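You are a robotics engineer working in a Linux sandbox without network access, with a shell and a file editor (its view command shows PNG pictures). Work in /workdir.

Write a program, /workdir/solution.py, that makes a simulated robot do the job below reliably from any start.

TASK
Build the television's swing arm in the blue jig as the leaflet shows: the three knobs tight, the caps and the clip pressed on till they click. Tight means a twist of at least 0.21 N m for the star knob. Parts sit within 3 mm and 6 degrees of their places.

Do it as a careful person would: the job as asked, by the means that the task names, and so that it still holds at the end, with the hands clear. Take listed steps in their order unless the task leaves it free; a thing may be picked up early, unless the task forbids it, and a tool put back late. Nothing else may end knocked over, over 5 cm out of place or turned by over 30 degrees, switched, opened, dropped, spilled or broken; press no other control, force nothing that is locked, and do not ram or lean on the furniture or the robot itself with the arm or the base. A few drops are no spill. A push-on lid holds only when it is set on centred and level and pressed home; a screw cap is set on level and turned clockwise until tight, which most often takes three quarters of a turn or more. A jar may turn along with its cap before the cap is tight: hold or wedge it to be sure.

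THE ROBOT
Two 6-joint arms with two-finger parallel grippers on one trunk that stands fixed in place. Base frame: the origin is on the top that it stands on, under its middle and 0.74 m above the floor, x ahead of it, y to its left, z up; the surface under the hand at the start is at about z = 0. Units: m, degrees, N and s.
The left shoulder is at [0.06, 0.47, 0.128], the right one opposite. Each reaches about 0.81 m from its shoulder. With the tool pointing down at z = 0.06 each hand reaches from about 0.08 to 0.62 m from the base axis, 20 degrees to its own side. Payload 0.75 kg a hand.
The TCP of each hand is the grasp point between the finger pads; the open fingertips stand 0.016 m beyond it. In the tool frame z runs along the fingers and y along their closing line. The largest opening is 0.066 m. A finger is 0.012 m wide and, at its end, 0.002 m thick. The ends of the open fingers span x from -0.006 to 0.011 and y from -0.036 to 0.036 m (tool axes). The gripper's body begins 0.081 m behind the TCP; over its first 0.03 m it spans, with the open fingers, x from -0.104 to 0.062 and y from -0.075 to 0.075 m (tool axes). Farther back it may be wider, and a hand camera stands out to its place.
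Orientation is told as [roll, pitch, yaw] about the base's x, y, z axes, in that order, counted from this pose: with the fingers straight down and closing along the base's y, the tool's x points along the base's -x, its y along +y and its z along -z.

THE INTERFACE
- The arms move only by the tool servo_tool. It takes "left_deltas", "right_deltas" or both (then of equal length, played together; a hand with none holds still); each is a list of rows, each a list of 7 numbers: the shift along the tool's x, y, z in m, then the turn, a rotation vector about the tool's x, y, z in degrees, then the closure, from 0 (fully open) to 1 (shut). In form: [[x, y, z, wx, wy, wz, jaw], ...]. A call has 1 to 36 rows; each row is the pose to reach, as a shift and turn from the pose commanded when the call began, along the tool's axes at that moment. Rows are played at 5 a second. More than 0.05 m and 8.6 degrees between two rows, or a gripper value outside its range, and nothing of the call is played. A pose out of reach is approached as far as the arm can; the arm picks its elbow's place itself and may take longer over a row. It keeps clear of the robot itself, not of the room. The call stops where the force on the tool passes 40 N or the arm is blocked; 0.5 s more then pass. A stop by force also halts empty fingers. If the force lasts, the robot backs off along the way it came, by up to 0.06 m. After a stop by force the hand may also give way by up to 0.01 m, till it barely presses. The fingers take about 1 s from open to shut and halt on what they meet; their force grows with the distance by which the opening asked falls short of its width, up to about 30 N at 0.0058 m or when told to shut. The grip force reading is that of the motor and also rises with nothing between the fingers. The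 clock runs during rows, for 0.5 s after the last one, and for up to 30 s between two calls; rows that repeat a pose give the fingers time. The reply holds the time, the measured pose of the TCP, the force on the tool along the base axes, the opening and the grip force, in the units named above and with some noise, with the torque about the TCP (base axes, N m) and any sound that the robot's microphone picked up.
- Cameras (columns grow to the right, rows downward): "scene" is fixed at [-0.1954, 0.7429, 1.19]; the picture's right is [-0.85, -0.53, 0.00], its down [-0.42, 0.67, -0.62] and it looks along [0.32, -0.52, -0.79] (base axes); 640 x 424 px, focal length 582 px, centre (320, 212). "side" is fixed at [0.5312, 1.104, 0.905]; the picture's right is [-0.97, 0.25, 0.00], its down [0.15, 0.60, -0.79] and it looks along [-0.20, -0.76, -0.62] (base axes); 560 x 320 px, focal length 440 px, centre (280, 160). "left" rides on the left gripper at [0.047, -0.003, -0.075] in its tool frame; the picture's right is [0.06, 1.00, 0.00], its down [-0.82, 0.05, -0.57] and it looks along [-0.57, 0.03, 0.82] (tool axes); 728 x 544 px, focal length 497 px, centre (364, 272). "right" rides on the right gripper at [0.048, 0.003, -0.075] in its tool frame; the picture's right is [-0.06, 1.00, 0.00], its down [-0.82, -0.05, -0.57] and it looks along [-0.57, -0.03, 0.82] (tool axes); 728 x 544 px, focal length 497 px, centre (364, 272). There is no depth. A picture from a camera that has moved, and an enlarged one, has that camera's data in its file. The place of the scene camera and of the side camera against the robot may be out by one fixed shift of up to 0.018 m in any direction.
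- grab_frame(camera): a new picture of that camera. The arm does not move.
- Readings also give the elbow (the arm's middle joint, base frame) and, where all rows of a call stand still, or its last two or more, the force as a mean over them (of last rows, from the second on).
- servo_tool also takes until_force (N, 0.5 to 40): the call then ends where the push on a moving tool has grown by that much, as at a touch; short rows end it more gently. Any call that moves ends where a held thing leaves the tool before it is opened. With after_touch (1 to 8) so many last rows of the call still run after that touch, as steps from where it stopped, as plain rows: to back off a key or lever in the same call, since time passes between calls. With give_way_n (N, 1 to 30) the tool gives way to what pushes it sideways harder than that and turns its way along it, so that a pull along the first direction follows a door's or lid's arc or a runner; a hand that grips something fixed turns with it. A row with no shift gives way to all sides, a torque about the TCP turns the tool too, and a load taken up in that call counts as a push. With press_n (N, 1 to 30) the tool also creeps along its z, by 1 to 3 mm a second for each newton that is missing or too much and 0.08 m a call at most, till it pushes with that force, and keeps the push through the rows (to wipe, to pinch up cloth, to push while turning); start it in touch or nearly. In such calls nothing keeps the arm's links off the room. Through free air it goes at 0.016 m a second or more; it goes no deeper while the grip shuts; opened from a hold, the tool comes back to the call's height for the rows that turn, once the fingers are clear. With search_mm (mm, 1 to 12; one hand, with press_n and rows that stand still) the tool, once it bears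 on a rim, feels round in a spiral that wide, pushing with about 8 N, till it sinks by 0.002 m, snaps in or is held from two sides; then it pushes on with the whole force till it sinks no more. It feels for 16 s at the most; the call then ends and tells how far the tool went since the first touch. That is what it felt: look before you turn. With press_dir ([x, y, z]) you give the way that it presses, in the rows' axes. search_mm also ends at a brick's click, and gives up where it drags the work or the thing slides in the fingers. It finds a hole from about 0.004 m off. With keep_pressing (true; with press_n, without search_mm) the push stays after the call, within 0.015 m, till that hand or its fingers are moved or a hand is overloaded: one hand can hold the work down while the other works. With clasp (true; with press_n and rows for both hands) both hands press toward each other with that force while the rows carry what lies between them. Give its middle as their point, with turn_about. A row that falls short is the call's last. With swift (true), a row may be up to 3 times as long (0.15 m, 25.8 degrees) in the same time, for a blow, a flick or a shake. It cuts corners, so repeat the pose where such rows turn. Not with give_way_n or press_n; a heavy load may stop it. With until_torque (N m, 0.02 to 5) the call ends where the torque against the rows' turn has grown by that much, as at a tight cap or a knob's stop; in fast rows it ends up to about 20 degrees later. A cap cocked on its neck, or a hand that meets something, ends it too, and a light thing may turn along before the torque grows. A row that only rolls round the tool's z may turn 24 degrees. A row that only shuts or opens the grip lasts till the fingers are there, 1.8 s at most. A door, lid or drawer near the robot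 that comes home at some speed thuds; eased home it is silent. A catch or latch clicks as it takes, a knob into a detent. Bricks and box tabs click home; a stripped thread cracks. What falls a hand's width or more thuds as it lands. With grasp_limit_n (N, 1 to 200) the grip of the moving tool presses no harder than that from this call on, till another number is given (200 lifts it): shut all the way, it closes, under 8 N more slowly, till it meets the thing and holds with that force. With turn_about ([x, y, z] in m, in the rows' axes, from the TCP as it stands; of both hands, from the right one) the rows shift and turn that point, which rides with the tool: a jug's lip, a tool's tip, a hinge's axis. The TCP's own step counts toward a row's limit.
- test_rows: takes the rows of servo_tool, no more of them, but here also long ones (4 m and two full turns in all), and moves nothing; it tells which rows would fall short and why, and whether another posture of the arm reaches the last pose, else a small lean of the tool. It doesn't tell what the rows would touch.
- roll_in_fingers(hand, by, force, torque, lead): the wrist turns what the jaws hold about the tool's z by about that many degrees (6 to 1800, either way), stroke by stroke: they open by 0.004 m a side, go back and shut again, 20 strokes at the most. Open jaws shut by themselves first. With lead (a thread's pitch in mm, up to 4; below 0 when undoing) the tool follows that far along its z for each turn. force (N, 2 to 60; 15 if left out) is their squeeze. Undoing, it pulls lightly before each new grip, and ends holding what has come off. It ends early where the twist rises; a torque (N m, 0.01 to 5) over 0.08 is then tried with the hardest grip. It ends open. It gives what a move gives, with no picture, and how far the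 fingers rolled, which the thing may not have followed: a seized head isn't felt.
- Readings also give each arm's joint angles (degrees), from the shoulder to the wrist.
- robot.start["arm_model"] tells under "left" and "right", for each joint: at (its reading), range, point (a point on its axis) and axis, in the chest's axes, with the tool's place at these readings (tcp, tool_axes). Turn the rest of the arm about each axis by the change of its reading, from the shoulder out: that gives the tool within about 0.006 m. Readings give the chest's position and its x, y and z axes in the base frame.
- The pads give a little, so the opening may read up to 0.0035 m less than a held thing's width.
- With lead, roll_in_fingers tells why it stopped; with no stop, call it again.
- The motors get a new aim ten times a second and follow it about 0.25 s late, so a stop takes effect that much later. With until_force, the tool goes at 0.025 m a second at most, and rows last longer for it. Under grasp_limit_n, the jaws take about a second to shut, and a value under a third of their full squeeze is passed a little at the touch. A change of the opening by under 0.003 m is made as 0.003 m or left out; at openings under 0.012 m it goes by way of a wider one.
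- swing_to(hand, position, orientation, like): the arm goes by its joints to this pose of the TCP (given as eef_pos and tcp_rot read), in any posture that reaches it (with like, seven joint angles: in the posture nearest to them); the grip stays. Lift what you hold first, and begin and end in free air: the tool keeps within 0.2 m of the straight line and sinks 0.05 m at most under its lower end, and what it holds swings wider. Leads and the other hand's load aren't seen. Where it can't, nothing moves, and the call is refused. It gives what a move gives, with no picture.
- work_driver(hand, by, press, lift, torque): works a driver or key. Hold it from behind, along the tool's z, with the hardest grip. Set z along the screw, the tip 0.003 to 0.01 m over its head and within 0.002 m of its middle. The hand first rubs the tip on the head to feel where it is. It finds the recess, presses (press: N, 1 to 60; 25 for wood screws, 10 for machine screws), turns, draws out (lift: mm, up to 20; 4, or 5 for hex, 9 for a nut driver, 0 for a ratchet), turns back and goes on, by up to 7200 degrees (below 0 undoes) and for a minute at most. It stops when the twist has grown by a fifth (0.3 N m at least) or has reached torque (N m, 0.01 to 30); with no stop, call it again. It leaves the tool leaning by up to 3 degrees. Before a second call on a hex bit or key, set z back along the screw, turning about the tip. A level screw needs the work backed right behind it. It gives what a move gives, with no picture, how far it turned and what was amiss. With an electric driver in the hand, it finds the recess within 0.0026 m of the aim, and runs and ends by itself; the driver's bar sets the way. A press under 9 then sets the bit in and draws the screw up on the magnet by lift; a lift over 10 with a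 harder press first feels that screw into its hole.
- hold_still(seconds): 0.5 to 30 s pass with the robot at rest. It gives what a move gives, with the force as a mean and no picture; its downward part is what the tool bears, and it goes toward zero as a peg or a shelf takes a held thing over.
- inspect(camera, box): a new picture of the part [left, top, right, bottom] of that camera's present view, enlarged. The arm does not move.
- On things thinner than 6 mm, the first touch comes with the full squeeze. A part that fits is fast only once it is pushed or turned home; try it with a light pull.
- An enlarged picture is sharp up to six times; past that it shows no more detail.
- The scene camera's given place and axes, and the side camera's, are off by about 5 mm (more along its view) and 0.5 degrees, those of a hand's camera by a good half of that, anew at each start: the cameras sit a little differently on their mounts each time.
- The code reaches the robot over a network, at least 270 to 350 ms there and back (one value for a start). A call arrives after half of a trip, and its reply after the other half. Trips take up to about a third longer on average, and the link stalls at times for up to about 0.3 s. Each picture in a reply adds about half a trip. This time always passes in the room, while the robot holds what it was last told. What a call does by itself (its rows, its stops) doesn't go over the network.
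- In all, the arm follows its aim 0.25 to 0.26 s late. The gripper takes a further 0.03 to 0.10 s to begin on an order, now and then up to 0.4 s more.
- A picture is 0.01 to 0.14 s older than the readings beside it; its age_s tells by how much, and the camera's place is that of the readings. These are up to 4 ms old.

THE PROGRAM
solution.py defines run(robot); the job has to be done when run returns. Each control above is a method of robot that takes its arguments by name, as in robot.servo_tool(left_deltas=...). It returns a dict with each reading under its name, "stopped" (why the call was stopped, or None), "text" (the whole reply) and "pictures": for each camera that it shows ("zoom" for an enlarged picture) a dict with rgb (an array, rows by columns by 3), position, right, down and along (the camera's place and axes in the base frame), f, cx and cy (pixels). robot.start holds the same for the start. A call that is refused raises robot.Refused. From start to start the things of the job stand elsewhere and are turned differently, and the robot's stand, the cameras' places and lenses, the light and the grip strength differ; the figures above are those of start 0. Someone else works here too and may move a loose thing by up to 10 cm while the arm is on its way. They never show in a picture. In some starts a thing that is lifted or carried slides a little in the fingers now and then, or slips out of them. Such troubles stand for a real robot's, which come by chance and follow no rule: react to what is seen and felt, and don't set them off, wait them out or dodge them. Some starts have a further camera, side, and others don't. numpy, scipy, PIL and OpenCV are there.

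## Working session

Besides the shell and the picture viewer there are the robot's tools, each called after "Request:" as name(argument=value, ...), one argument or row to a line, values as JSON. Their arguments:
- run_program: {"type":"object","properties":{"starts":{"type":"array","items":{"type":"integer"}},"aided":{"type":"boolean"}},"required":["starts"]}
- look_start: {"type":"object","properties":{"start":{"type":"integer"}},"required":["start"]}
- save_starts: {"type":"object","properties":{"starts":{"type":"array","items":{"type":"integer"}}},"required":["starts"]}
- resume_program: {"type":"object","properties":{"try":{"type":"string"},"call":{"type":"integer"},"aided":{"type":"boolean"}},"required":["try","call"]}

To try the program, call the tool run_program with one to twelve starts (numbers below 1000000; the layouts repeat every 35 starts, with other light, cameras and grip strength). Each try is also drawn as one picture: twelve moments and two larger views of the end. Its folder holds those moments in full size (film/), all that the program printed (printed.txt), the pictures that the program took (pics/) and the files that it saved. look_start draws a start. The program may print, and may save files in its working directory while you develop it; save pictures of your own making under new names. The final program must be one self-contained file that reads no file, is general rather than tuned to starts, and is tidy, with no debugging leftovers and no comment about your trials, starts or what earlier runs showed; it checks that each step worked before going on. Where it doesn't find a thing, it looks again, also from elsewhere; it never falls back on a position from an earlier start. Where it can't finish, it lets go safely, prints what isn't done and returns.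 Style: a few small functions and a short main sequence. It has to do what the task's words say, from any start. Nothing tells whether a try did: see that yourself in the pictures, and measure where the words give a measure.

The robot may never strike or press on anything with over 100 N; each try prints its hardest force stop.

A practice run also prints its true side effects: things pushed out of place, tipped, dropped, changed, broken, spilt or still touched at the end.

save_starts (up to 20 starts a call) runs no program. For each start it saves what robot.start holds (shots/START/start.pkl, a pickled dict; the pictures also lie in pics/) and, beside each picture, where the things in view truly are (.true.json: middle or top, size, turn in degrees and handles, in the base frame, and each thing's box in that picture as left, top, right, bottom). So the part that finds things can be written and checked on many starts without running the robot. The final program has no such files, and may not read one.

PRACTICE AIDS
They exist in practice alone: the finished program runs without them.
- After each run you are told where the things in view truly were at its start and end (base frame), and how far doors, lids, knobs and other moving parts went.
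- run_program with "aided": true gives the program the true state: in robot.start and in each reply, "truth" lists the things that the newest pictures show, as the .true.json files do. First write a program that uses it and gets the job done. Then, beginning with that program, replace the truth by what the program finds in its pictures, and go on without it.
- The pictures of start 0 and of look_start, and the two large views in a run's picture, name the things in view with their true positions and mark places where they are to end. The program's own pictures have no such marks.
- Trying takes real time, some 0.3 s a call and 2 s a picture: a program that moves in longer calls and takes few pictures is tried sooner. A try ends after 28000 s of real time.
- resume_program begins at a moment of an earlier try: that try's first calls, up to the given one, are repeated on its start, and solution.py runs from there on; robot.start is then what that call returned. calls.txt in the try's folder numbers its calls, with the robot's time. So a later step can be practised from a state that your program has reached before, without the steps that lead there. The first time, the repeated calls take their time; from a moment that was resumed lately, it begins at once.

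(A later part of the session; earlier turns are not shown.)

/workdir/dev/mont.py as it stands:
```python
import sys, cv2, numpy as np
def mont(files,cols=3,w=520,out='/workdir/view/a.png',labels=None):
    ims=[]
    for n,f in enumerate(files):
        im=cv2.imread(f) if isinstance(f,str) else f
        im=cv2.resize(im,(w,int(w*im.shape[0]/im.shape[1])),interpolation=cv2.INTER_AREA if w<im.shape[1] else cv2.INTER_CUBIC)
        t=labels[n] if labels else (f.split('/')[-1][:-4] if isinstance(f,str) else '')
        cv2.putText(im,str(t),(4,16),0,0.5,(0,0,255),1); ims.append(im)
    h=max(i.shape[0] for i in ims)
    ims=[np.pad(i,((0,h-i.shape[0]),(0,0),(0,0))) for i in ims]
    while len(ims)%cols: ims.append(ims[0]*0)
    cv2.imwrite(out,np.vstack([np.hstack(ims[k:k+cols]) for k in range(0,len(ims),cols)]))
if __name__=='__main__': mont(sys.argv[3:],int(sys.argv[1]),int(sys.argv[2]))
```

```bash
cd /workdir && cat src/30_vision.py dev/debug.py dev/t1.py dev/lg.sh dev/rep.sh dev/sm.py
```

```text
# ---------------------------------------------------------------- pictures

COLOURS = {  # the least and the most hue (degrees, from -60), saturation and brightness against the surroundings
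    "blue": ((190, .25, .1), (235, 1, 2)), "green": ((85, .25, .08), (165, 1, 2)),
    "yellow": ((41, .35, .3), (68, 1, 2)), "brown": ((17, .3, .1), (48, 1, 2)),
    "red": ((-20, .33, .15), (14, 1, 2)), "dark": ((-60, 0, 0), (300, .35, .66)), "grey": ((-60, 0, 0), (300, .24, 9)),
}


class View:
    """A picture with the pose of its camera."""

    def __init__(self, picture):
        self.rgb, self.f = picture["rgb"], picture["f"]
        self.centre = np.array([picture["cx"], picture["cy"]]) - .5
        self.pose = shift(*picture["position"])
        axes = np.c_[picture["right"], picture["down"], picture["along"]]
        self.pose[:3, :3] = Rotation.from_matrix(axes).as_matrix()
        self.screens = []

    @functools.lru_cache(5)
    def tone(self):
        return np.log(cv2.GaussianBlur(self.rgb.astype(np.float32), (0, 0), .8) + 30)

    @functools.lru_cache(4)
    def ridges(self):
        """Padded half-size maps of the edges that run in each of eight directions."""
        small = cv2.resize(self.tone(), None, fx=.5, fy=.5, interpolation=cv2.INTER_AREA)
        dx, dy = (cv2.Scharr(small, -1, *order) / 32 for order in ((1, 0), (0, 1)))
        total = (dx ** 2 + dy ** 2).sum(2)
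        shares = [((dx * c + dy * s) ** 2).sum(2) / (total + 1e-9) for c, s, _ in circle(16)[:8].tolist()]
        return [np.pad(share ** 3 * total / (total + .07 ** 2), 120) for share in shares]

    @functools.lru_cache(26)
    def mask(self, colour):
        """The pixels of that colour, or those near an edge."""
        if colour == "edge":
            edges = cv2.morphologyEx(self.tone(), cv2.MORPH_GRADIENT, np.ones((3, 3))).max(2)
            return cv2.dilate(edges, np.ones((5, 5))) > .09
        shades = cv2.cvtColor(cv2.blur(self.rgb, (3, 3)) / self.hand.cast.astype(np.float32), cv2.COLOR_RGB2HSV)
        shades[..., 0] = (shades[..., 0] + 60) % 360 - 60
        shades[..., 2] /= ndimage.grey_closing(shades[..., 2], 201) + 1
        return cv2.inRange(shades, *COLOURS[colour]) > 0

    def project(self, points):
        local = carry(inv(self.pose), points)
        return self.centre + self.f * local[..., :2] / np.maximum(local[..., 2:], 1e-4)

    def ground(self, pixels, height=0.):
        """Where the rays through the pixels meet a level plane."""
        flat = (np.asarray(pixels) - self.centre) / self.f
        rays = flat @ self.pose[:3, :2].T + self.pose[:3, 2]
        return self.pose[:3, 3] + rays * (height - self.pose[2, 3]) / np.minimum(rays[..., 2:], -1e-3)

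    def frames(self, points, margin=3):
        pixels = self.project(points)
        return ((pixels > margin) & (pixels < np.array(self.rgb.shape[1::-1]) - 1 - margin)).all(-1)

    def shows(self, points):
        """Which points lie in the picture, and not behind one of the known things that screen it."""
        seen, eye = self.frames(points), self.pose[:3, 3]
        if self.screens and seen.any():
            aheads = np.array([thing.middle for thing in self.screens]) - eye
            nearest = (aheads ** 2).sum(1) - ((unit(points[seen] - eye) @ aheads.T) ** 2).max(0)
            for thing, miss in zip(self.screens, nearest):
                if miss < thing.shape.radius ** 2:
                    seen[seen] = ~thing.hides(eye, points[seen])
        return seen

    def lines(self, shape, pose):
        """The shape's lines that show in the picture, in its own frame."""
        eye = carry(inv(pose), self.pose[:3, 3])
        points, tangents = shape.outline(eye)
        seen = self.shows(carry(pose, points))
        seen[seen] = ~shape.hides(eye, points[seen])
        return points[seen], tangents[seen]

    def trace(self, lines, pose):
        """The lines' pixels and the directions across them."""
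        points, tangents = lines
        pixels = self.project(carry(pose, points))
        ahead = unit(self.project(carry(pose, points + 1e-4 * tangents)) - pixels)
        return pixels, ahead[:, ::-1] * (1, -1)

    def contrast(self, pixels, normals, reach):
        """The edge strength across each line, from -reach to reach pixels."""
        spots = pixels[:, None] + np.arange(-reach - 1, reach + 2)[:, None] * normals[:, None]
        ahead = (normals[:, ::-1] * (1, -1))[:, None]
        tones = sum(cv2.remap(self.tone(), (spots + k * ahead).astype(np.float32), None, cv2.INTER_LINEAR,
                              borderMode=cv2.BORDER_REPLICATE) for k in (-1.5, 0, 1.5))
        return norm(tones[:, 2:] - tones[:, :-2], axis=2) / 6

    def nearest_edges(self, pixels, normals, spread):
        """For each line the offset to the likeliest edge, and a weight for it."""
        reach = int(2.5 * spread) + 2
        profile = self.contrast(pixels, normals, reach)
        before, peak, after = profile[:, :-2], profile[:, 1:-1], profile[:, 2:]
        offsets = np.arange(1 - reach, reach) + (before - after) / (2 * np.minimum(before + after - 2 * peak, -1e-6))
        strength = peak ** 2 / (peak ** 2 + .035 ** 2) * (.8 + .2 * np.minimum(peak / .2, 1))
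        weights = strength * np.exp(-.5 * (offsets / spread) ** 2) * ((peak >= before) & (peak > after))
        best = np.arange(len(pixels)), weights.argmax(1)
        return np.clip(offsets[best], -reach, reach), weights[best]

    def best_slide(self, pixels, normals, reach):
        """The shift in pixels that lays the lines on edges best, and how well it does so."""
        reach, ridges = min(int(reach / 2), 119), self.ridges()
        kinds = (np.arctan2(normals[:, 1], normals[:, 0]) % np.pi / np.pi * 8).astype(int) % 8
        every = len(pixels) // 250 + 1
        corners = np.round((pixels[::every] - .5) / 2).astype(int) + 120 - reach
        score = sum(ridges[k][v:v + 2 * reach + 1, u:u + 2 * reach + 1]
                    for k, (u, v) in zip(kinds[::every], corners)) / len(corners)
        _, best, _, spot = cv2.minMaxLoc(score)
        return 2. * (np.array(spot) - reach), best


def slide(view, shape, pose, reach):
    """The pose moved level, by up to about reach, to where the shape's lines meet edges best; with a score."""
    lines = view.lines(shape, pose)
    if len(lines[0]) < 8:
        return pose, 0.
    middle = carry(pose, lines[0].mean(0))
    step, score = view.best_slide(*view.trace(lines, pose), reach * view.f / norm(middle - view.pose[:3, 3]))
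    return shift(*(view.ground(view.project(middle) + step, middle[2]) - middle)) @ pose, score


def fit(views, shape, guess, slack, spread=4., pivot=None, jolt=0.):
    """Lays the shape's lines on the edges that are within about spread pixels. The slack tells how far the guess
    may be off, as three shifts (mm) and turns (degrees) about the pivot. Gives the pose and the share of lines met."""
    pivot = shift(*carry(guess, shape.middle)) if pivot is None else pivot
    shape, pose = Shape().join(shape, inv(pivot) @ guess), pivot @ nudged(np.eye(4), jolt * UNITS * slack)
    scale = np.array(slack) * ([MM] * 3 + [np.pi / 180] * 3)
    for round_, spread in enumerate([*np.geomspace(spread, 1, int(3 * np.log(spread)) + 2), 1]):
        if round_ % 3 == 0:
            sights = [(view, view.lines(shape, pose)) for view in views]
            sights = [sight for sight in sights if len(sight[1][0]) >= 8]
        if not sights:
            return guess, 0.
        terms = [edge_terms(view, lines, pose, spread) for view, lines in sights]
        slopes, offsets, weights = (np.concatenate(column) for column in zip(*terms))
        slopes = slopes * scale
        strayed = gap(np.eye(4), inv(pivot) @ pose) / UNITS / slack
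        trust = weights * min(1., 150 / len(weights)) / spread
        step = np.linalg.solve(slopes.T * trust @ slopes + np.eye(6), slopes.T * trust @ offsets - strayed) * scale
        pose = pose @ shift(*step[:3]) @ turn(*np.degrees(step[3:]))
    return pose @ inv(pivot) @ guess, weights.mean()


def best_fit(views, shape, guess, slack, pivot=None):
    """The best of many fits that begin all over the slack, and then near the best of those."""
    pivot = shift(*carry(guess, shape.middle)) if pivot is None else pivot
    jolts = np.r_[np.zeros((1, 6)), np.random.default_rng(0).normal(size=(15, 6))]
    best = max((fit(views, shape, guess, slack, 9, pivot, jolt) for jolt in jolts), key=second)
    near = gap(np.eye(4), inv(pivot) @ best[0] @ inv(guess) @ pivot) / UNITS / slack
    return max(best, *(fit(views, shape, guess, slack, 4, pivot, near - .3 * jolt) for jolt in jolts[:10]), key=second)


def edge_terms(view, lines, pose, spread):
    """How each line moves with the pose, how far it lies from its edge, and that edge's weight."""
    pixels, normals = view.trace(lines, pose)
    relative = inv(view.pose) @ pose
    local = carry(relative, lines[0])
    pull = np.c_[normals, -(normals * local[:, :2]).sum(1) / local[:, 2]] * view.f / local[:, 2:] @ relative[:3, :3]
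    return np.c_[pull, np.cross(lines[0], pull)], *view.nearest_edges(pixels, normals, spread)


import os, pickle, time, traceback
cv2.setNumThreads(1)
np.set_printoptions(suppress=True,linewidth=250,precision=3)
ST=dict(calls=0,clock=0,last=None,n=0)
def g6(a,b): return (gap(a,b)*[1e3,1e3,1e3,1,1,1]).round(1)
def LOG(*a):
    with open('log.txt','a') as f: print(f"[{ST['calls']} {ST['clock']:.0f}s]",*[round(float(x),4) if isinstance(x,(float,np.floating)) else x for x in a],file=f)
def draw(view,items,crop=True,size=None,pad=15):
    pts=[view.trace(view.lines(s,T),T)[0] for s,T in items]; allp=np.concatenate(pts+[np.zeros((0,2))]); H,W=view.rgb.shape[:2]
    x0,y0,w,h=0,0,W,H
    if crop and len(allp):
        c=(allp.min(0)+allp.max(0))/2; e=(allp.max(0)-allp.min(0))+2*pad; w=max(e[0],e[1]*4/3); h=w*3/4; x0,y0=c[0]-w/2,c[1]-h/2
    k=(size or 728)/w
    im=cv2.warpAffine(np.ascontiguousarray(view.rgb[...,::-1]),np.array([[k,0,-x0*k],[0,k,-y0*k]]),(int(w*k+.5),int(h*k+.5)),flags=cv2.INTER_CUBIC)
    im=(255*(im/255.)**.8).astype(np.uint8)
    for p,col in zip(pts,[(0,255,0),(255,0,255),(255,255,0),(0,255,255)]*9):
        for u,v in p: cv2.circle(im,(int((u-x0)*k*16),int((v-y0)*k*16)),10,col,-1,cv2.LINE_AA,4)
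    return im
def SHOW(tag,view,items,*a):
    os.makedirs('dbg',exist_ok=True); ST['n']+=1; name=f"{ST['calls']:03d}{'abcdefghij'[ST['n']%10]}_{tag}"
    cv2.imwrite(f"dbg/{name}.jpg",draw(view,items,True,600,30),[1,92]); LOG(name[3:],*a)
    pickle.dump(dict(png=cv2.imencode('.png',view.rgb)[1],pose=view.pose,f=view.f,centre=view.centre,cast=view.hand.cast,width=view.hand.width,tool=view.hand.pose,
        screens=[(t.name,t.pose) for t in view.screens],items=[(next((k for k,v in SHAPES.items() if v is s),None),T) for s,T in items],built=[(t.name,t.pose) for t in ST['cell'].built] if 'cell' in ST else []),open(f"dbg/{name}.pkl",'wb'))
class Spy:
    def __init__(s,r): s.r=r; s.start=r.start; s.Refused=r.Refused
    def __getattr__(s,name):
        def call(**k):
            ST['calls']+=1; ST['n']=-1; r=getattr(s.r,name)(**k); ST['clock']=r.get('clock',ST['clock']); ST['last']=r
            if r.get('truth'): ST['truth']=r['truth']
            with open('replies.txt','a') as f: print(ST['calls'],name,{a:(len(b) if 'deltas' in a else b) for a,b in k.items()},r['text'].replace('\n',' | '),file=f)
            if r.get('stopped') and 'changed by as much' not in r['stopped']: LOG('STOPPED',r['stopped'].replace('; the commanded pose is now the measured one',''))
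            for l in r['text'].split('\n'):
                if any(w in l for w in('sound','click','thud','crack','heard')): LOG('SOUND',l)
            return r
        return call
def SURVEYED(cell,views):
    out={h.side:dict(mount=h.mount,views=[(cv2.imencode('.png',v.rgb)[1],v.joints) for v in views if v.hand is h]) for h in cell.hands}
    pickle.dump((out,cell.hands[0].robot.start.get('truth')),open('survey.pkl','wb')); LOG([h.flaws.round(1) for h in cell.hands],g6(np.eye(4),cell.built[0].pose)); SAVE(cell)
def SAVE(cell):
    ST['cell']=cell; os.makedirs('state',exist_ok=True); ix=lambda t:cell.things.index(t) if t else None
    pickle.dump(dict(hands=[{**h.__dict__,'robot':None,'part':ix(h.part)} for h in cell.hands],things=[(t.name,t.pose) for t in cell.things],built=[ix(t) for t in cell.built]),open(f"state/{ST['calls']}.pkl",'wb')); LOG('SAVED',len(cell.built)-1,'built')
def RESTORE(robot):
    robot=Spy(robot)
    if robot.start.get('clock',1)==0: return Cell(robot)
    run,call=open('/workdir/dev/resume.txt').read().split(); d=pickle.load(open(f'/workdir/runs/{run}/state/{call}.pkl','rb')); ST['calls']=int(call)
    c=Cell.__new__(Cell); c.things=[Thing(*t) for t in d['things']]; c.built=[c.things[i] for i in d['built']]; c.hands=[]; c.stale=False; c.surveys=1; c.furniture=[t for t in c.things if t.name not in KINDS and t.name!='jig']
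    for h in d['hands']:
        c.hands.append(Hand.__new__(Hand)); c.hands[-1].__dict__={'snaps':0,**h,'robot':robot,'part':None if h['part'] is None else c.things[h['part']]}
    ST['cell']=c; return c
def TRUE(name,near,want=None):
    ts=[t for t in ST.get('truth',[]) if name in t['name']]
    if ts: t=min(ts,key=lambda t:norm(t['centre']-near)); LOG('  TRUE',t['name'],t['centre'],t['yaw'],'tilt',t['tilt'],t['foot_top_z'],'' if want is None else f"ERR {((t['centre']-want)*1e3).round(1)}")
def KEEP(cell,views):
    os.makedirs('views',exist_ok=True)
    pickle.dump(dict(views=[dict(png=cv2.imencode('.png',v.rgb)[1],pose=v.pose,f=v.f,centre=v.centre,cast=v.hand.cast,width=v.hand.width,screens=[('fingers',v.screens[0].pose)]) for v in views],
        things=[(t.name,t.pose) for t in cell.things],built=[cell.things.index(t) for t in cell.built],truth=ST.get('truth')),open(f"views/{ST['calls']}.pkl",'wb'))
def run(robot):
    try:
        cell=RESTORE(robot)
        for job in list(jobs())[len(cell.built)-1:]: install(cell,job)
        cell.park(*cell.hands)
    except Exception: LOG(traceback.format_exc())
#!/bin/bash
# lg.sh RUN from to [grep -v pattern]
awk -v a=${2:-0} -v b=${3:-99999} '/^\[[0-9]+ /{n=substr($1,2)+0} n>=a && n<=b' /workdir/runs/$1/log.txt | grep -vE "changed by as much|^ +[~^]+$|^  File|^    |${4:-zzzz}" | sed -E 's/ +/ /g; s/\[ /[/g; s/^\[([0-9]+) [0-9]+s\]/\1/; s/stopped in row [0-9]+ \([a-z]+ hand\)://' | cut -c1-190
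#!/bin/bash
# rep.sh RUN side from to
awk -v a=$3 -v b=$4 '$1>=a && $1<=b' /workdir/runs/$1/replies.txt | python3 -c "
import sys,re
s='$2'; o='left' if s=='right' else 'right'
for l in sys.stdin:
    p=[x.strip() for x in l.split('|')]
    p=[x.replace(s+'_','') for x in p if x and not x.startswith((o,'chest')) and 'elbow' not in x and 'joints allow' not in x]
    print(re.sub(r\"'press_dir': \[[^]]*\]\",'',' | '.join(p))[:${5:-420}])
"
import sys,glob,re
J='ny1 bu1 LA st1 K1 ny2 bu2 SA st2 K2 ny3 bu3 HD st3 K3 PL c1 c2 CL END'.split()
for d in sorted(sum([glob.glob(f'/workdir/runs/{a}*') for a in sys.argv[1:]],[]),key=lambda d:(d.split('_')[0],int(d.split('start')[1]))):
    out=[];cur='';last=0;n=0
    for l in open(d+'/log.txt'):
        m=re.match(r'\[(\d+) ',l); c=int(m[1]) if m else c
        if 'SAVED' in l:
            n=int(l.split('SAVED')[1].split()[0])
            if n and cur.strip('r') not in('w',''): out.append(f'{J[n-1]}@{last}:{cur}')
            cur='';last=c
        elif ' step ' in l and 'final' not in l: cur+='r'
        elif 'wiggled' in l: cur+='w'
        elif 'TROUBLE' in l: cur+='{%d %s}'%(c,' '.join(l.split()[-3:]))
        elif 'STOPPED' in l and 'force on the tool passed' in l: cur+='F'
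        elif 'left the tool' in l: cur+='S'
        elif 'blocked' in l: cur+='B'
        elif 'thud' in l: cur+='T'
        elif 'pop' in l: cur+='P'
        elif 'regrip' in l: cur+='g'
        elif 'turn over' in l: cur+='o'
        elif re.match(r'\S*(Error|Trouble|Refused|Lost|Stop)',l): cur+=' !!'+l.strip()[-70:]
    print(d.split('/')[-1],f'[{n}]',' '.join(out),f'{J[n]}@{last}:{cur}' if cur or n<19 else 'OK')
```

```bash
cd /workdir && python3 dev/sm.py 025; dev/lg.sh 025_start1 205 300 'stage|pressed|eased'
```

```text
025_start1 [4] LA@133:ww K1@205:rw{272 has got lost}rwwww{404 not go on}{408 has got lost}wwww{474 not go on}{478 has got lost} !!<run_path>.Lost: the knob has got lost
025_start2 [19] ny1@54:r{75 has got lost}w st1@219:rwwS{277 has got lost}w ny2@417:wF bu2@438:{445 has got lost}w HD@650:rw{690 does not reach}{694 has got lost}w PL@795:rFFFST{829 has got lost}rw c2@921:wwww{984 not go on}{990 has got lost}rw OK
025_start4 [10] LA@115:ww K1@188:{190 has got lost}w ny3@419:www{477 has got lost}{585 is in sight}{635 is in sight}{685 is in sight}{735 is in sight} !!<run_path>.Trouble: no nylon washer is in sight
025_start6 [10] ny1@54:r{81 has got lost}w K2@394:wwF ny3@466:w{513 has got lost}{573 has got lost}{682 is in sight}{684 has got lost}{792 is in sight} !!<run_path>.Trouble: no nylon washer is in sight
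025_start10 [7] ny1@54:r{75 has got lost}w ny2@314:wF SA@358:rB{361 is held up}r{372 has got lost}r{432 has got lost}r{494 has got lost}r{554 has got lost} !!<run_path>.Lost: the short arm has got lost
025_start16 [14] ny3@432:ww K3@560:r{571 has got lost}r{632 has got lost}r{693 has got lost}r{753 has got lost}r{813 has got lost} !!<run_path>.Lost: the knob has got lost
025_start18 [19] LA@101:ww SA@289:w{332 not go home}w{375 not go home}w ny3@515:wF{538 is held up}{542 has got lost}w OK
025_start29 [19] LA@116:ww K1@189:r{209 has got lost}rw SA@367:S{375 has got lost}w ny3@505:wFw st3@609:wF K3@633:rwF PL@714:owFFwF c2@807:wFPFwFwF{858 is held up}FP{859 is held up}F{860 is held up}{864 has got lost}w OK
025_start31 [13] st2@318:w{350 has got lost}wwFwFFF{478 not go home}w ny3@540:wwww{603 not go on}{607 has got lost}w HD@706:rw{766 not go home}w st3@790:{792 has got lost}{900 is in sight}{950 is in sight}{1000 is in sight}{1050 is in sight} !!<run_path>.Trouble: no steel washer is in sight
025_start34 [15] ny1@54:wFwFwFFwFF{108 not go on}{112 has got lost}w LA@216:ww st1@248:wF ny2@341:w{383 not go home}w PL@759:rrwwF{832 is held up}F{833 is held up}F{834 is held up}F{835 is held up}F{836 is held up} !!<run_path>.Trouble: the right arm is held up
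205 a_sits 0.8628 [-0.4 -1.5 0. -1.2 -0. 0.1]
205 TRUE steel washer [0.337, 0.155, 0.065] 162.0 tilt 0 [0.063, 0.067] ERR [-0.1 -0.9 0.2]
205 SAVED 4 built
205 step knob right -1.04 [0.459 -0.42 0.001] 0.7234 [0.21 -0.03 0. ] 0.0 [71.205 31.168 85.835 -2.044 65.543 8.711]
208 a_take 0.8615 [-1.6 -0.2 1.2 0.3 0.6 -0.4]
211 dipped [-0.2 -1.7 -1.6 0.1 0.2 -0.6]
212 width 0.0294 [-0.2 -2.3 -3.1 0. 0.3 -0.6]
216 a_held 0.5912 [-1.2 0. 0.3 0.3 -0.7 4.7]
216 TRUE star knob [0.209, -0.025, 0.056] 176.0 tilt 1 [0.047, 0.065] 
219 dipped [0.4 -0.4 -0.9 0. -0.1 -0.2]
219 laid [0.5 -0.4 -1.9 0. -0.1 -0.2]
221 step knob left -0.0 final [0.21 -0.03 0. ] 0.0 [0.338 0.153 0.066] 0.0 [-47.825 16.344 95.627 -2.54 67.838 -4.579]
225 a_take 0.8154 [0.3 3.5 -2.1 0.8 0.5 0.1]
228 dipped [-0. 1.8 -1.5 0.2 0.2 -0. ]
229 width 0.0297 [-0.3 1.7 -1.7 0.3 0.4 -0.1]
232 a_held 0.7899 [-0.1 -0.3 0.1 -0. -0.1 -0.1]
232 TRUE star knob [0.363, 0.178, 0.112] -164.0 tilt 1 [0.103, 0.121] 
232 b_work 0.518 [-1.5 0.8 -1. 0.6 -0.6 -0.8]
236 dipped [0.1 -0.3 0.6 0.2 -0.4 -0.2]
237 wiggled [-0.2 1.5 -7.2 1.1 0.5 -0.3]
237 down [-0.2 1.5 8.3 1.1 0.5 -0.3]
238 a_held 0.7657 [-0.9 -0.2 -0.2 1.5 -0. -3.6]
238 TRUE star knob [0.338, 0.155, 0.083] -161.0 tilt 0 [0.074, 0.091] 
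238 DOWN knob [-0. 0.7 8.6 -0.1 1.6 3.5]
239 stroke 0.03 [4.1 -1.1 11. ] 0.0292
243 stroke 0.06 [1.3 0.2 9.7] 0.0294
247 stroke 0.1 [-1.5 1.3 7.6] 0.0316
251 stroke 0.08 [-2.3 1.8 6.8] 0.0292
255 stroke 0.04 [-1.4 1.3 6.3] 0.0316
259 stroke 0.13 [-2. 1.6 5.7] 0.0292
263 stroke 0.08 [-0.9 1.1 5.6] 0.0313
267 STOPPED  the torque grew by the amount asked
268 twist 0.35 125.4843
272 a_sits 0.3278 [-0.1 -0.9 -0.1 -2.7 3.9 -5. ]
272 TRUE star knob [0.338, 0.155, 0.075] 163.0 tilt 0 [0.067, 0.084] ERR [1.3 1.4 1.5]
272 TROUBLE the knob has got lost
279 knob []
```

```bash
cd /workdir && dev/lg.sh 025_start4 419 478 'stage|pressed|eased'; dev/lg.sh 025_start6 466 515 'stage|pressed|eased'; python3 dev/mont.py 3 600 runs/025_start1/dbg/272a_sits.jpg runs/025_start4/dbg/477a_sits.jpg runs/025_start6/dbg/513a*.jpg runs/025_start31/dbg/350a*.jpg runs/025_start2/dbg/075a*.jpg runs/025_start6/dbg/081a*.jpg
```

```text
419 a_sits 0.698 [0.3 -0.8 -0.9 0.3 -1.1 8.1]
419 TRUE star knob [0.304, 0.07, 0.105] -132.0 tilt 0 [0.096, 0.113] ERR [-0.5 -0.1 0.4]
419 SAVED 10 built
419 step nylon washer right -1.43 final [0.151 -0.342 0.018] 9.7493 [0.354 -0.03 0.091] 10.0 [53.642 41.272 50.897 6.311 89.87 71.415]
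423 a_take 0.9467 [-1.2 -6.8 0.7 0. -0. -0. ]
426 dipped [-0.2 -0.4 -1.1 0.1 0.1 0.1]
427 width 0.0306 [-0.2 -0.5 -1.1 0.1 0.1 0.1]
431 a_held 0.8089 [0.7 0.1 0.1 0.3 0.2 0.2]
431 TRUE nylon washer [0.344, -0.059, 0.16] 19.0 tilt 1 [0.158, 0.162] 
431 b_work 0.6904 [-3.3 0.6 -3.3 0.2 0.4 -0.8]
437 dipped [1. -1.4 0.7 0.2 -0.5 -0.4]
438 wiggled [-0.1 -1.2 -1.2 -0.3 0. 0.1]
440 down [1. -0.4 5.7 -1.2 1. 0.5]
441 a_held 0.7602 [-0.1 -0.1 0.3 0.5 -0.1 0.3]
441 TRUE nylon washer [0.353, -0.028, 0.097] 18.0 tilt 2 [0.094, 0.1] 
441 DOWN nylon washer [0.8 -0.3 5.2 -1.6 1.1 0.3]
443 down [-0.4 -0.1 5.2 -2.1 0.5 -0.2]
444 a_held 0.7652 [1.1 -0. -1.3 -0.3 0.6 -1. ]
444 TRUE nylon washer [0.352, -0.028, 0.097] 18.0 tilt 2 [0.094, 0.1] 
444 DOWN nylon washer [-1.4 0.3 6.9 -1.4 1. 0.8]
446 a_held 0.8279 [-0.9 0.1 1. 0.2 -0.3 0.1]
446 TRUE nylon washer [0.346, -0.06, 0.159] 17.0 tilt 0 [0.157, 0.161] 
446 b_work 0.6855 [-2.4 0.8 -4.3 0. 0.3 0.3]
450 dipped [-0.5 -0.3 0.8 -0. -0.2 -0.1]
451 wiggled [-0. -1.2 -6.7 -0.9 0.3 0.1]
453 down [0.2 -0.4 6.3 -1.6 1.3 1.2]
454 a_held 0.7687 [-0.2 -0.1 0.4 0.5 -0.5 0.5]
454 TRUE nylon washer [0.353, -0.028, 0.097] 19.0 tilt 2 [0.094, 0.1] 
454 DOWN nylon washer [0.3 -0.4 6.2 -2.3 1. 0.9]
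456 down [-0.4 -0.6 6.3 -2.6 0.5 0.4]
457 a_held 0.7332 [-0.1 -0. 0.1 0.1 -0.4 0.2]
457 TRUE nylon washer [0.352, -0.028, 0.097] 18.0 tilt 2 [0.094, 0.1] 
457 DOWN nylon washer [-0.6 -0.5 6.3 -2.8 0.1 0.2]
459 a_held 0.8191 [0.3 0.1 -0.6 -0.6 1.2 -0.4]
459 TRUE nylon washer [0.343, -0.059, 0.16] 18.0 tilt 2 [0.157, 0.162] 
459 b_work 0.7137 [-1.9 0.6 -2.1 -0.1 0.5 -0.5]
463 dipped [-1.3 -0.4 -4.6 -0.4 0.4 0.2]
464 wiggled [-0.5 -0.7 -4.2 -0.5 0.4 0.3]
466 down [-1.5 -0.6 4.7 -1. 0.1 -0.2]
467 a_held 0.7352 [-0.4 -0.1 0.8 0. -7.3 -0.1]
467 TRUE nylon washer [0.352, -0.028, 0.097] 16.0 tilt 1 [0.095, 0.1] 
467 DOWN nylon washer [-1. -0.6 4. -3.5 -6.7 -0.1]
470 a_sits 0.7899 [-0.9 -0. 2.5 -3.6 -4.9 -0.1]
470 TRUE nylon washer [0.352, -0.028, 0.095] 16.0 tilt 0 [0.093, 0.097] ERR [-0.4 1.1 4.1]
475 dipped [0.6 0.6 6.9 0.9 -0.9 0.2]
476 width 0.011 [0.6 -1.1 4.5 0.2 -0.5 0.3]
477 TROUBLE the nylon washer has got lost
466 a_sits 0.8335 [-0.9 1.2 0.1 0.4 0.8 9.8]
466 TRUE star knob [0.303, 0.02, 0.105] -108.0 tilt 0 [0.096, 0.113] ERR [-1.9 0.7 1.5]
466 SAVED 10 built
466 step nylon washer right -1.21 final [0.279 -0.347 0.017] 9.5758 [0.356 -0.08 0.091] 10.0 [55.057 38.639 55.905 -7.319 97.195 -24.933]
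469 a_take 0.9488 [-4.5 -1.3 1.9 0.2 -0.1 -0.1]
472 dipped [0.3 -1.9 -0.3 -0.2 -0.2 -0.2]
473 width 0.0288 [0.3 -1.9 -0.4 -0.2 -0.2 -0.2]
477 a_held 0.662 [-0.4 0. 1.8 0.4 -5.5 0.3]
477 TRUE nylon washer [0.325, -0.073, 0.161] 106.0 tilt 0 [0.159, 0.163] 
477 b_work 0.7155 [-2. -0.3 -1.7 0.1 0.4 0. ]
481 again [0.2 -0.6 4.4 0.3 -0.2 -0.2]
484 dipped [-1.5 0.1 1.6 0.3 -0.4 0.1]
485 wiggled [-1.6 -0.4 -5. -0.6 0.2 0. ]
487 down [-0.2 -0.1 2.8 -2.2 0.6 -1.2]
488 a_held 0.7981 [2.1 0.1 -2.4 -0.4 5.9 -0.4]
488 TRUE nylon washer [0.353, -0.08, 0.097] 103.0 tilt 7 [0.092, 0.101] 
488 DOWN nylon washer [-0.6 -1.3 6.1 -7.9 2. -0.7]
490 down [0. -1.3 5.9 -8.3 2.2 -1.4]
491 a_held 0.7654 [-1.5 -0.1 2.1 0.3 -8. 0.3]
491 TRUE nylon washer [0.354, -0.08, 0.097] 102.0 tilt 7 [0.092, 0.101] 
491 DOWN nylon washer [0.2 -0.3 3.6 -0.6 0.3 -1.5]
494 a_sits 0.8654 [0.9 -0.6 5.5 -0.6 -1. 0. ]
494 TRUE nylon washer [0.354, -0.08, 0.095] 101.0 tilt 0 [0.093, 0.097] ERR [-0.3 0.5 3.7]
500 dipped [0.8 0.3 3.5 0.9 -0.2 -0.2]
501 width 0.0286 [-1.6 0.5 -1.5 0.4 0.3 0. ]
503 down [0. 0.4 5.4 -1.9 -0.5 -2. ]
506 a_sits 0.8081 [-0.4 -1.5 5.4 2.3 -1.4 0. ]
506 TRUE nylon washer [0.354, -0.079, 0.095] 101.0 tilt 0 [0.093, 0.097] ERR [-0.3 1.5 3.7]
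511 dipped [1.7 2.3 2.6 1.2 -0.5 -0.5]
512 width 0.0377 [-2.2 3.8 -7.3 0.5 0.6 -0.5]
513 TROUBLE the nylon washer has got lost[ WARN:0@0.008] global loadsave.cpp:275 findDecoder imread_('runs/025_start4/dbg/477a_sits.jpg'): can't open/read file: check file path/integrity
Traceback (most recent call last):
  File "/workdir/dev/mont.py", line 13, in <module>
    if __name__=='__main__': mont(sys.argv[3:],int(sys.argv[1]),int(sys.argv[2]))
                             ~~~~^^^^^^^^^^^^^^^^^^^^^^^^^^^^^^^^^^^^^^^^^^^^^^^^
  File "/workdir/dev/mont.py", line 6, in mont
    im=cv2.resize(im,(w,int(w*im.shape[0]/im.shape[1])),interpolation=cv2.INTER_AREA if w<im.shape[1] else cv2.INTER_CUBIC)
                              ^^^^^^^^
AttributeError: 'NoneType' object has no attribute 'shape'
```

```bash
cd /workdir && dev/lg.sh 025_start31 318 352 'stage|pressed|eased'; dev/lg.sh 025_start2 54 76 'stage|pressed|eased|\[\('; ls runs/025_start31/dbg/35* runs/025_start2/dbg/07* runs/025_start6/dbg/08* runs/025_start10/dbg/07*
```

```text
318 a_sits 0.6527 [-1.8 1.3 -1.3 -0.4 0.1 0.8]
318 TRUE short arm [0.278, -0.027, 0.106] -65.0 tilt 0 [0.07, 0.141] ERR [-2.7 3.7 2. ]
318 SAVED 8 built
318 step steel washer right -0.5 final [0.249 -0.395 0.018] 0.5318 [0.256 0.018 0.091] 0.0 [66.857 37.652 56.564 2.712 87.05 -24.911]
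322 a_take 0.8211 [-1.9 -2.4 -0.6 0. -0.2 -0.1]
325 dipped [-0.6 0.5 -1. 0.3 0. -0.1]
326 width 0.0267 [-0.5 0. -1. 0.3 0. -0.2]
330 a_held 0.84 [-1.6 -0. -0.1 0. -0.8 0. ]
330 TRUE steel washer [0.223, 0.019, 0.131] 163.0 tilt 0 [0.129, 0.133] 
330 b_work 0.6355 [-1.2 2. 1. -0.1 -0.5 -0.7]
334 again [-1.2 0.6 4.6 -0. -0. 0.1]
337 dipped [-1.9 -1.3 1.8 0.3 -0. 0.1]
338 wiggled [-1.3 -0.1 -1. 0.1 -0. 0.1]
339 STOPPED  it sank and bears again, or is held from two sides
339 down [-0.7 -0.8 1.4 0.2 -0.1 0.2]
340 a_held 0.8704 [0.3 -0. -0.5 0.2 0.4 0. ]
340 TRUE steel washer [0.254, 0.021, 0.096] 163.0 tilt 1 [0.094, 0.099] 
340 DOWN steel washer [-0.4 -0.9 2.1 -0.3 -0.2 0.1]
343 a_sits 0.6038 [-0.1 -4.4 8.3 5.2 -0.3 0. ]
343 TRUE steel washer [0.255, 0.021, 0.094] 163.0 tilt 0 [0.092, 0.096] ERR [0.2 0.5 -0. ]
348 dipped [-1.3 -2. 1.2 0.1 -0.4 0. ]
349 width 0.0065 [0.3 -2.3 1.3 0.1 -0.6 0. ]
350 TROUBLE the steel washer has got lost
54 washers [0.83 0.73 0.82 0.75 0.85 0.85]
54 washers [0.52 0.5 0.37 0.48 0.4 0.51]
54 [array([-0. , -0.2, 0.4, -0.4, -0.4, 1. , 0.6, 1.6, 0.6, 0.3, -0.3, 0. ]), array([0. , 0.1, 0.3, -0.3, 0.6, -0.4, 2.8, 0.7, 2.2, -0.1, -0.2, -0. ])] [339.2 205.7 0. -0. -0. -90.1]
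54 SAVED 0 built
54 step nylon washer right -1.64 [0.276 -0.193 0.018] 0.1954 [0.17 0. 0. ] 0.0 [77.102 33.353 82.624 0.266 63.056 -2.434]
56 a_take 0.8741 [-1.6 -0.8 1.3 0.1 -0.1 -3. ]
59 dipped [-0.1 0.2 0.6 0.2 -0.1 0. ]
60 width 0.0302 [-0.2 -0. -0.5 0.1 -0.1 0. ]
63 a_held 0.6815 [0.1 -0. -0.1 -0.2 -0. 0. ]
63 TRUE nylon washer [0.173, 0.001, 0.043] 135.0 tilt 1 [0.041, 0.046] 
68 dipped [-0.4 0.4 3.3 0.7 -0.2 0.1]
68 laid [-0.4 0.6 2.3 0.7 -0.2 0.1]
70 step nylon washer left -0.64 final [0.17 0. 0. ] 0.0 [0.339 0.206 0.033] 0.0 [-43.872 14.435 106.967 0.434 58.747 39.21 ]
75 a_take 0.1263 [-12.4 6.4 0.7 -0. -0.1 -3. ]
75 TROUBLE the nylon washer has got lost
runs/025_start10/dbg/075a_take.jpg
runs/025_start10/dbg/075a_take.pkl
runs/025_start2/dbg/075a_take.jpg
runs/025_start2/dbg/075a_take.pklls: cannot access 'runs/025_start31/dbg/35*': No such file or directory
ls: cannot access 'runs/025_start6/dbg/08*': No such file or directory
```

```bash
cd /workdir && dev/lg.sh 025_start6 54 82 'stage|pressed|eased|\[\(';  dev/lg.sh 025_start10 54 76 'stage|pressed|eased|\[\('; python3 dev/mont.py 3 600 runs/025_start1/dbg/272a_sits.jpg runs/025_start31/dbg/343a*.jpg runs/025_start2/dbg/075a*.jpg runs/025_start10/dbg/075a*.jpg runs/025_start6/dbg/07*take.jpg runs/025_start4/dbg/190a*.jpg
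```

```text
54 washers [0.93 0.93 0.88 0.77 0.92 0.78]
54 washers [0.39 0.64 0.47 0.56 0.5 0.54]
54 [array([0.6, -0.3, 0.2, -2.3, 1.6, -3.1, 6.2, 3.1, 0.1, 0.1, -0.2, -0.1]), array([-0.9, -0. , 0.1, 2.9, -2.8, -1.4, -9.1, -3.8, 0.3, -0.2, 0. , -0. ])] [339.4 154.5 0. -0. -0. -90. ]
54 SAVED 0 built
54 step nylon washer right -1.64 [0.277 -0.283 0.018] 0.2945 [0.11 -0.09 0. ] 0.0 [82.13 18.372 108.477 -2.892 55.922 2.654]
56 a_take 0.8545 [-1.5 -0.7 1. 0.1 -0.2 -3. ]
59 dipped [-0.7 0.2 -0. 0.2 -0. -0. ]
60 width 0.0286 [-1.2 -0.4 -1.7 -0. 0.2 -0. ]
64 a_held 0.5886 [0.4 0.1 0.4 0.2 0.1 -0. ]
64 TRUE nylon washer [0.111, -0.085, 0.045] 148.0 tilt 1 [0.042, 0.047] 
69 dipped [1.1 -0.2 2.1 0.4 -0.3 0.1]
69 laid [1.2 -0.1 1.1 0.4 -0.3 0.1]
71 step nylon washer left -0.63 final [0.11 -0.09 0. ] 0.0 [0.339 0.155 0.033] 0.0 [-50.23 20.065 98.443 2.275 59.951 37.508]
76 a_take 0.8304 [0.7 4.1 -2.8 -0.2 -0.1 0. ]
79 dipped [-1. 0.5 1. -0.1 0.2 0. ]
80 width 0.0 [0.3 0.2 4.8 -0.3 0. 0.1]
81 TROUBLE the nylon washer has got lost
54 washers [0.85 0.78 0.88 0.8 0.85 0.8 ]
54 washers [0.55 0.61 0.52 0.65 0.49 0.65]
54 [array([0.5, -0.3, 0.2, -1.6, -2.3, 3.5, -6.7, 2. , -1.8, 0.2, -0. , 0.1]), array([-0.4, 0.3, 0.2, 0.8, 0.3, 0.7, 1. , 0.1, 2.2, -0.1, -0.1, 0. ])] [339.3 206.3 0. -0. -0. -90.1]
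54 SAVED 0 built
54 step nylon washer right -1.65 [0.169 -0.217 0.019] 0.59 [0.17 0. 0. ] 0.0 [77.309 33.254 82.486 -0.764 63.459 -3.761]
56 a_take 0.9405 [-0.9 -1.4 -0.2 -0. 0. -2.9]
59 dipped [-0.2 0.3 -0.9 0.1 -0.5 0.1]
60 width 0.0285 [-0.2 0.3 -1. 0.1 -0.5 0.1]
63 a_held 0.6827 [-0.7 0. -0.3 0. 0.1 0. ]
63 TRUE nylon washer [0.173, 0.002, 0.046] 103.0 tilt 1 [0.044, 0.048] 
68 dipped [-1.1 1.6 2.5 0.7 0.2 0.2]
68 laid [-1.1 1.7 1.5 0.7 0.2 0.2]
70 step nylon washer left -0.63 final [0.17 0. 0. ] 0.0 [0.339 0.206 0.033] 0.0 [-43.637 15.19 105.743 1.582 61.494 37.424]
75 a_take 0.0422 [12.8 -12.6 2. -0. -0. 3. ]
75 TROUBLE the nylon washer has got lost
```

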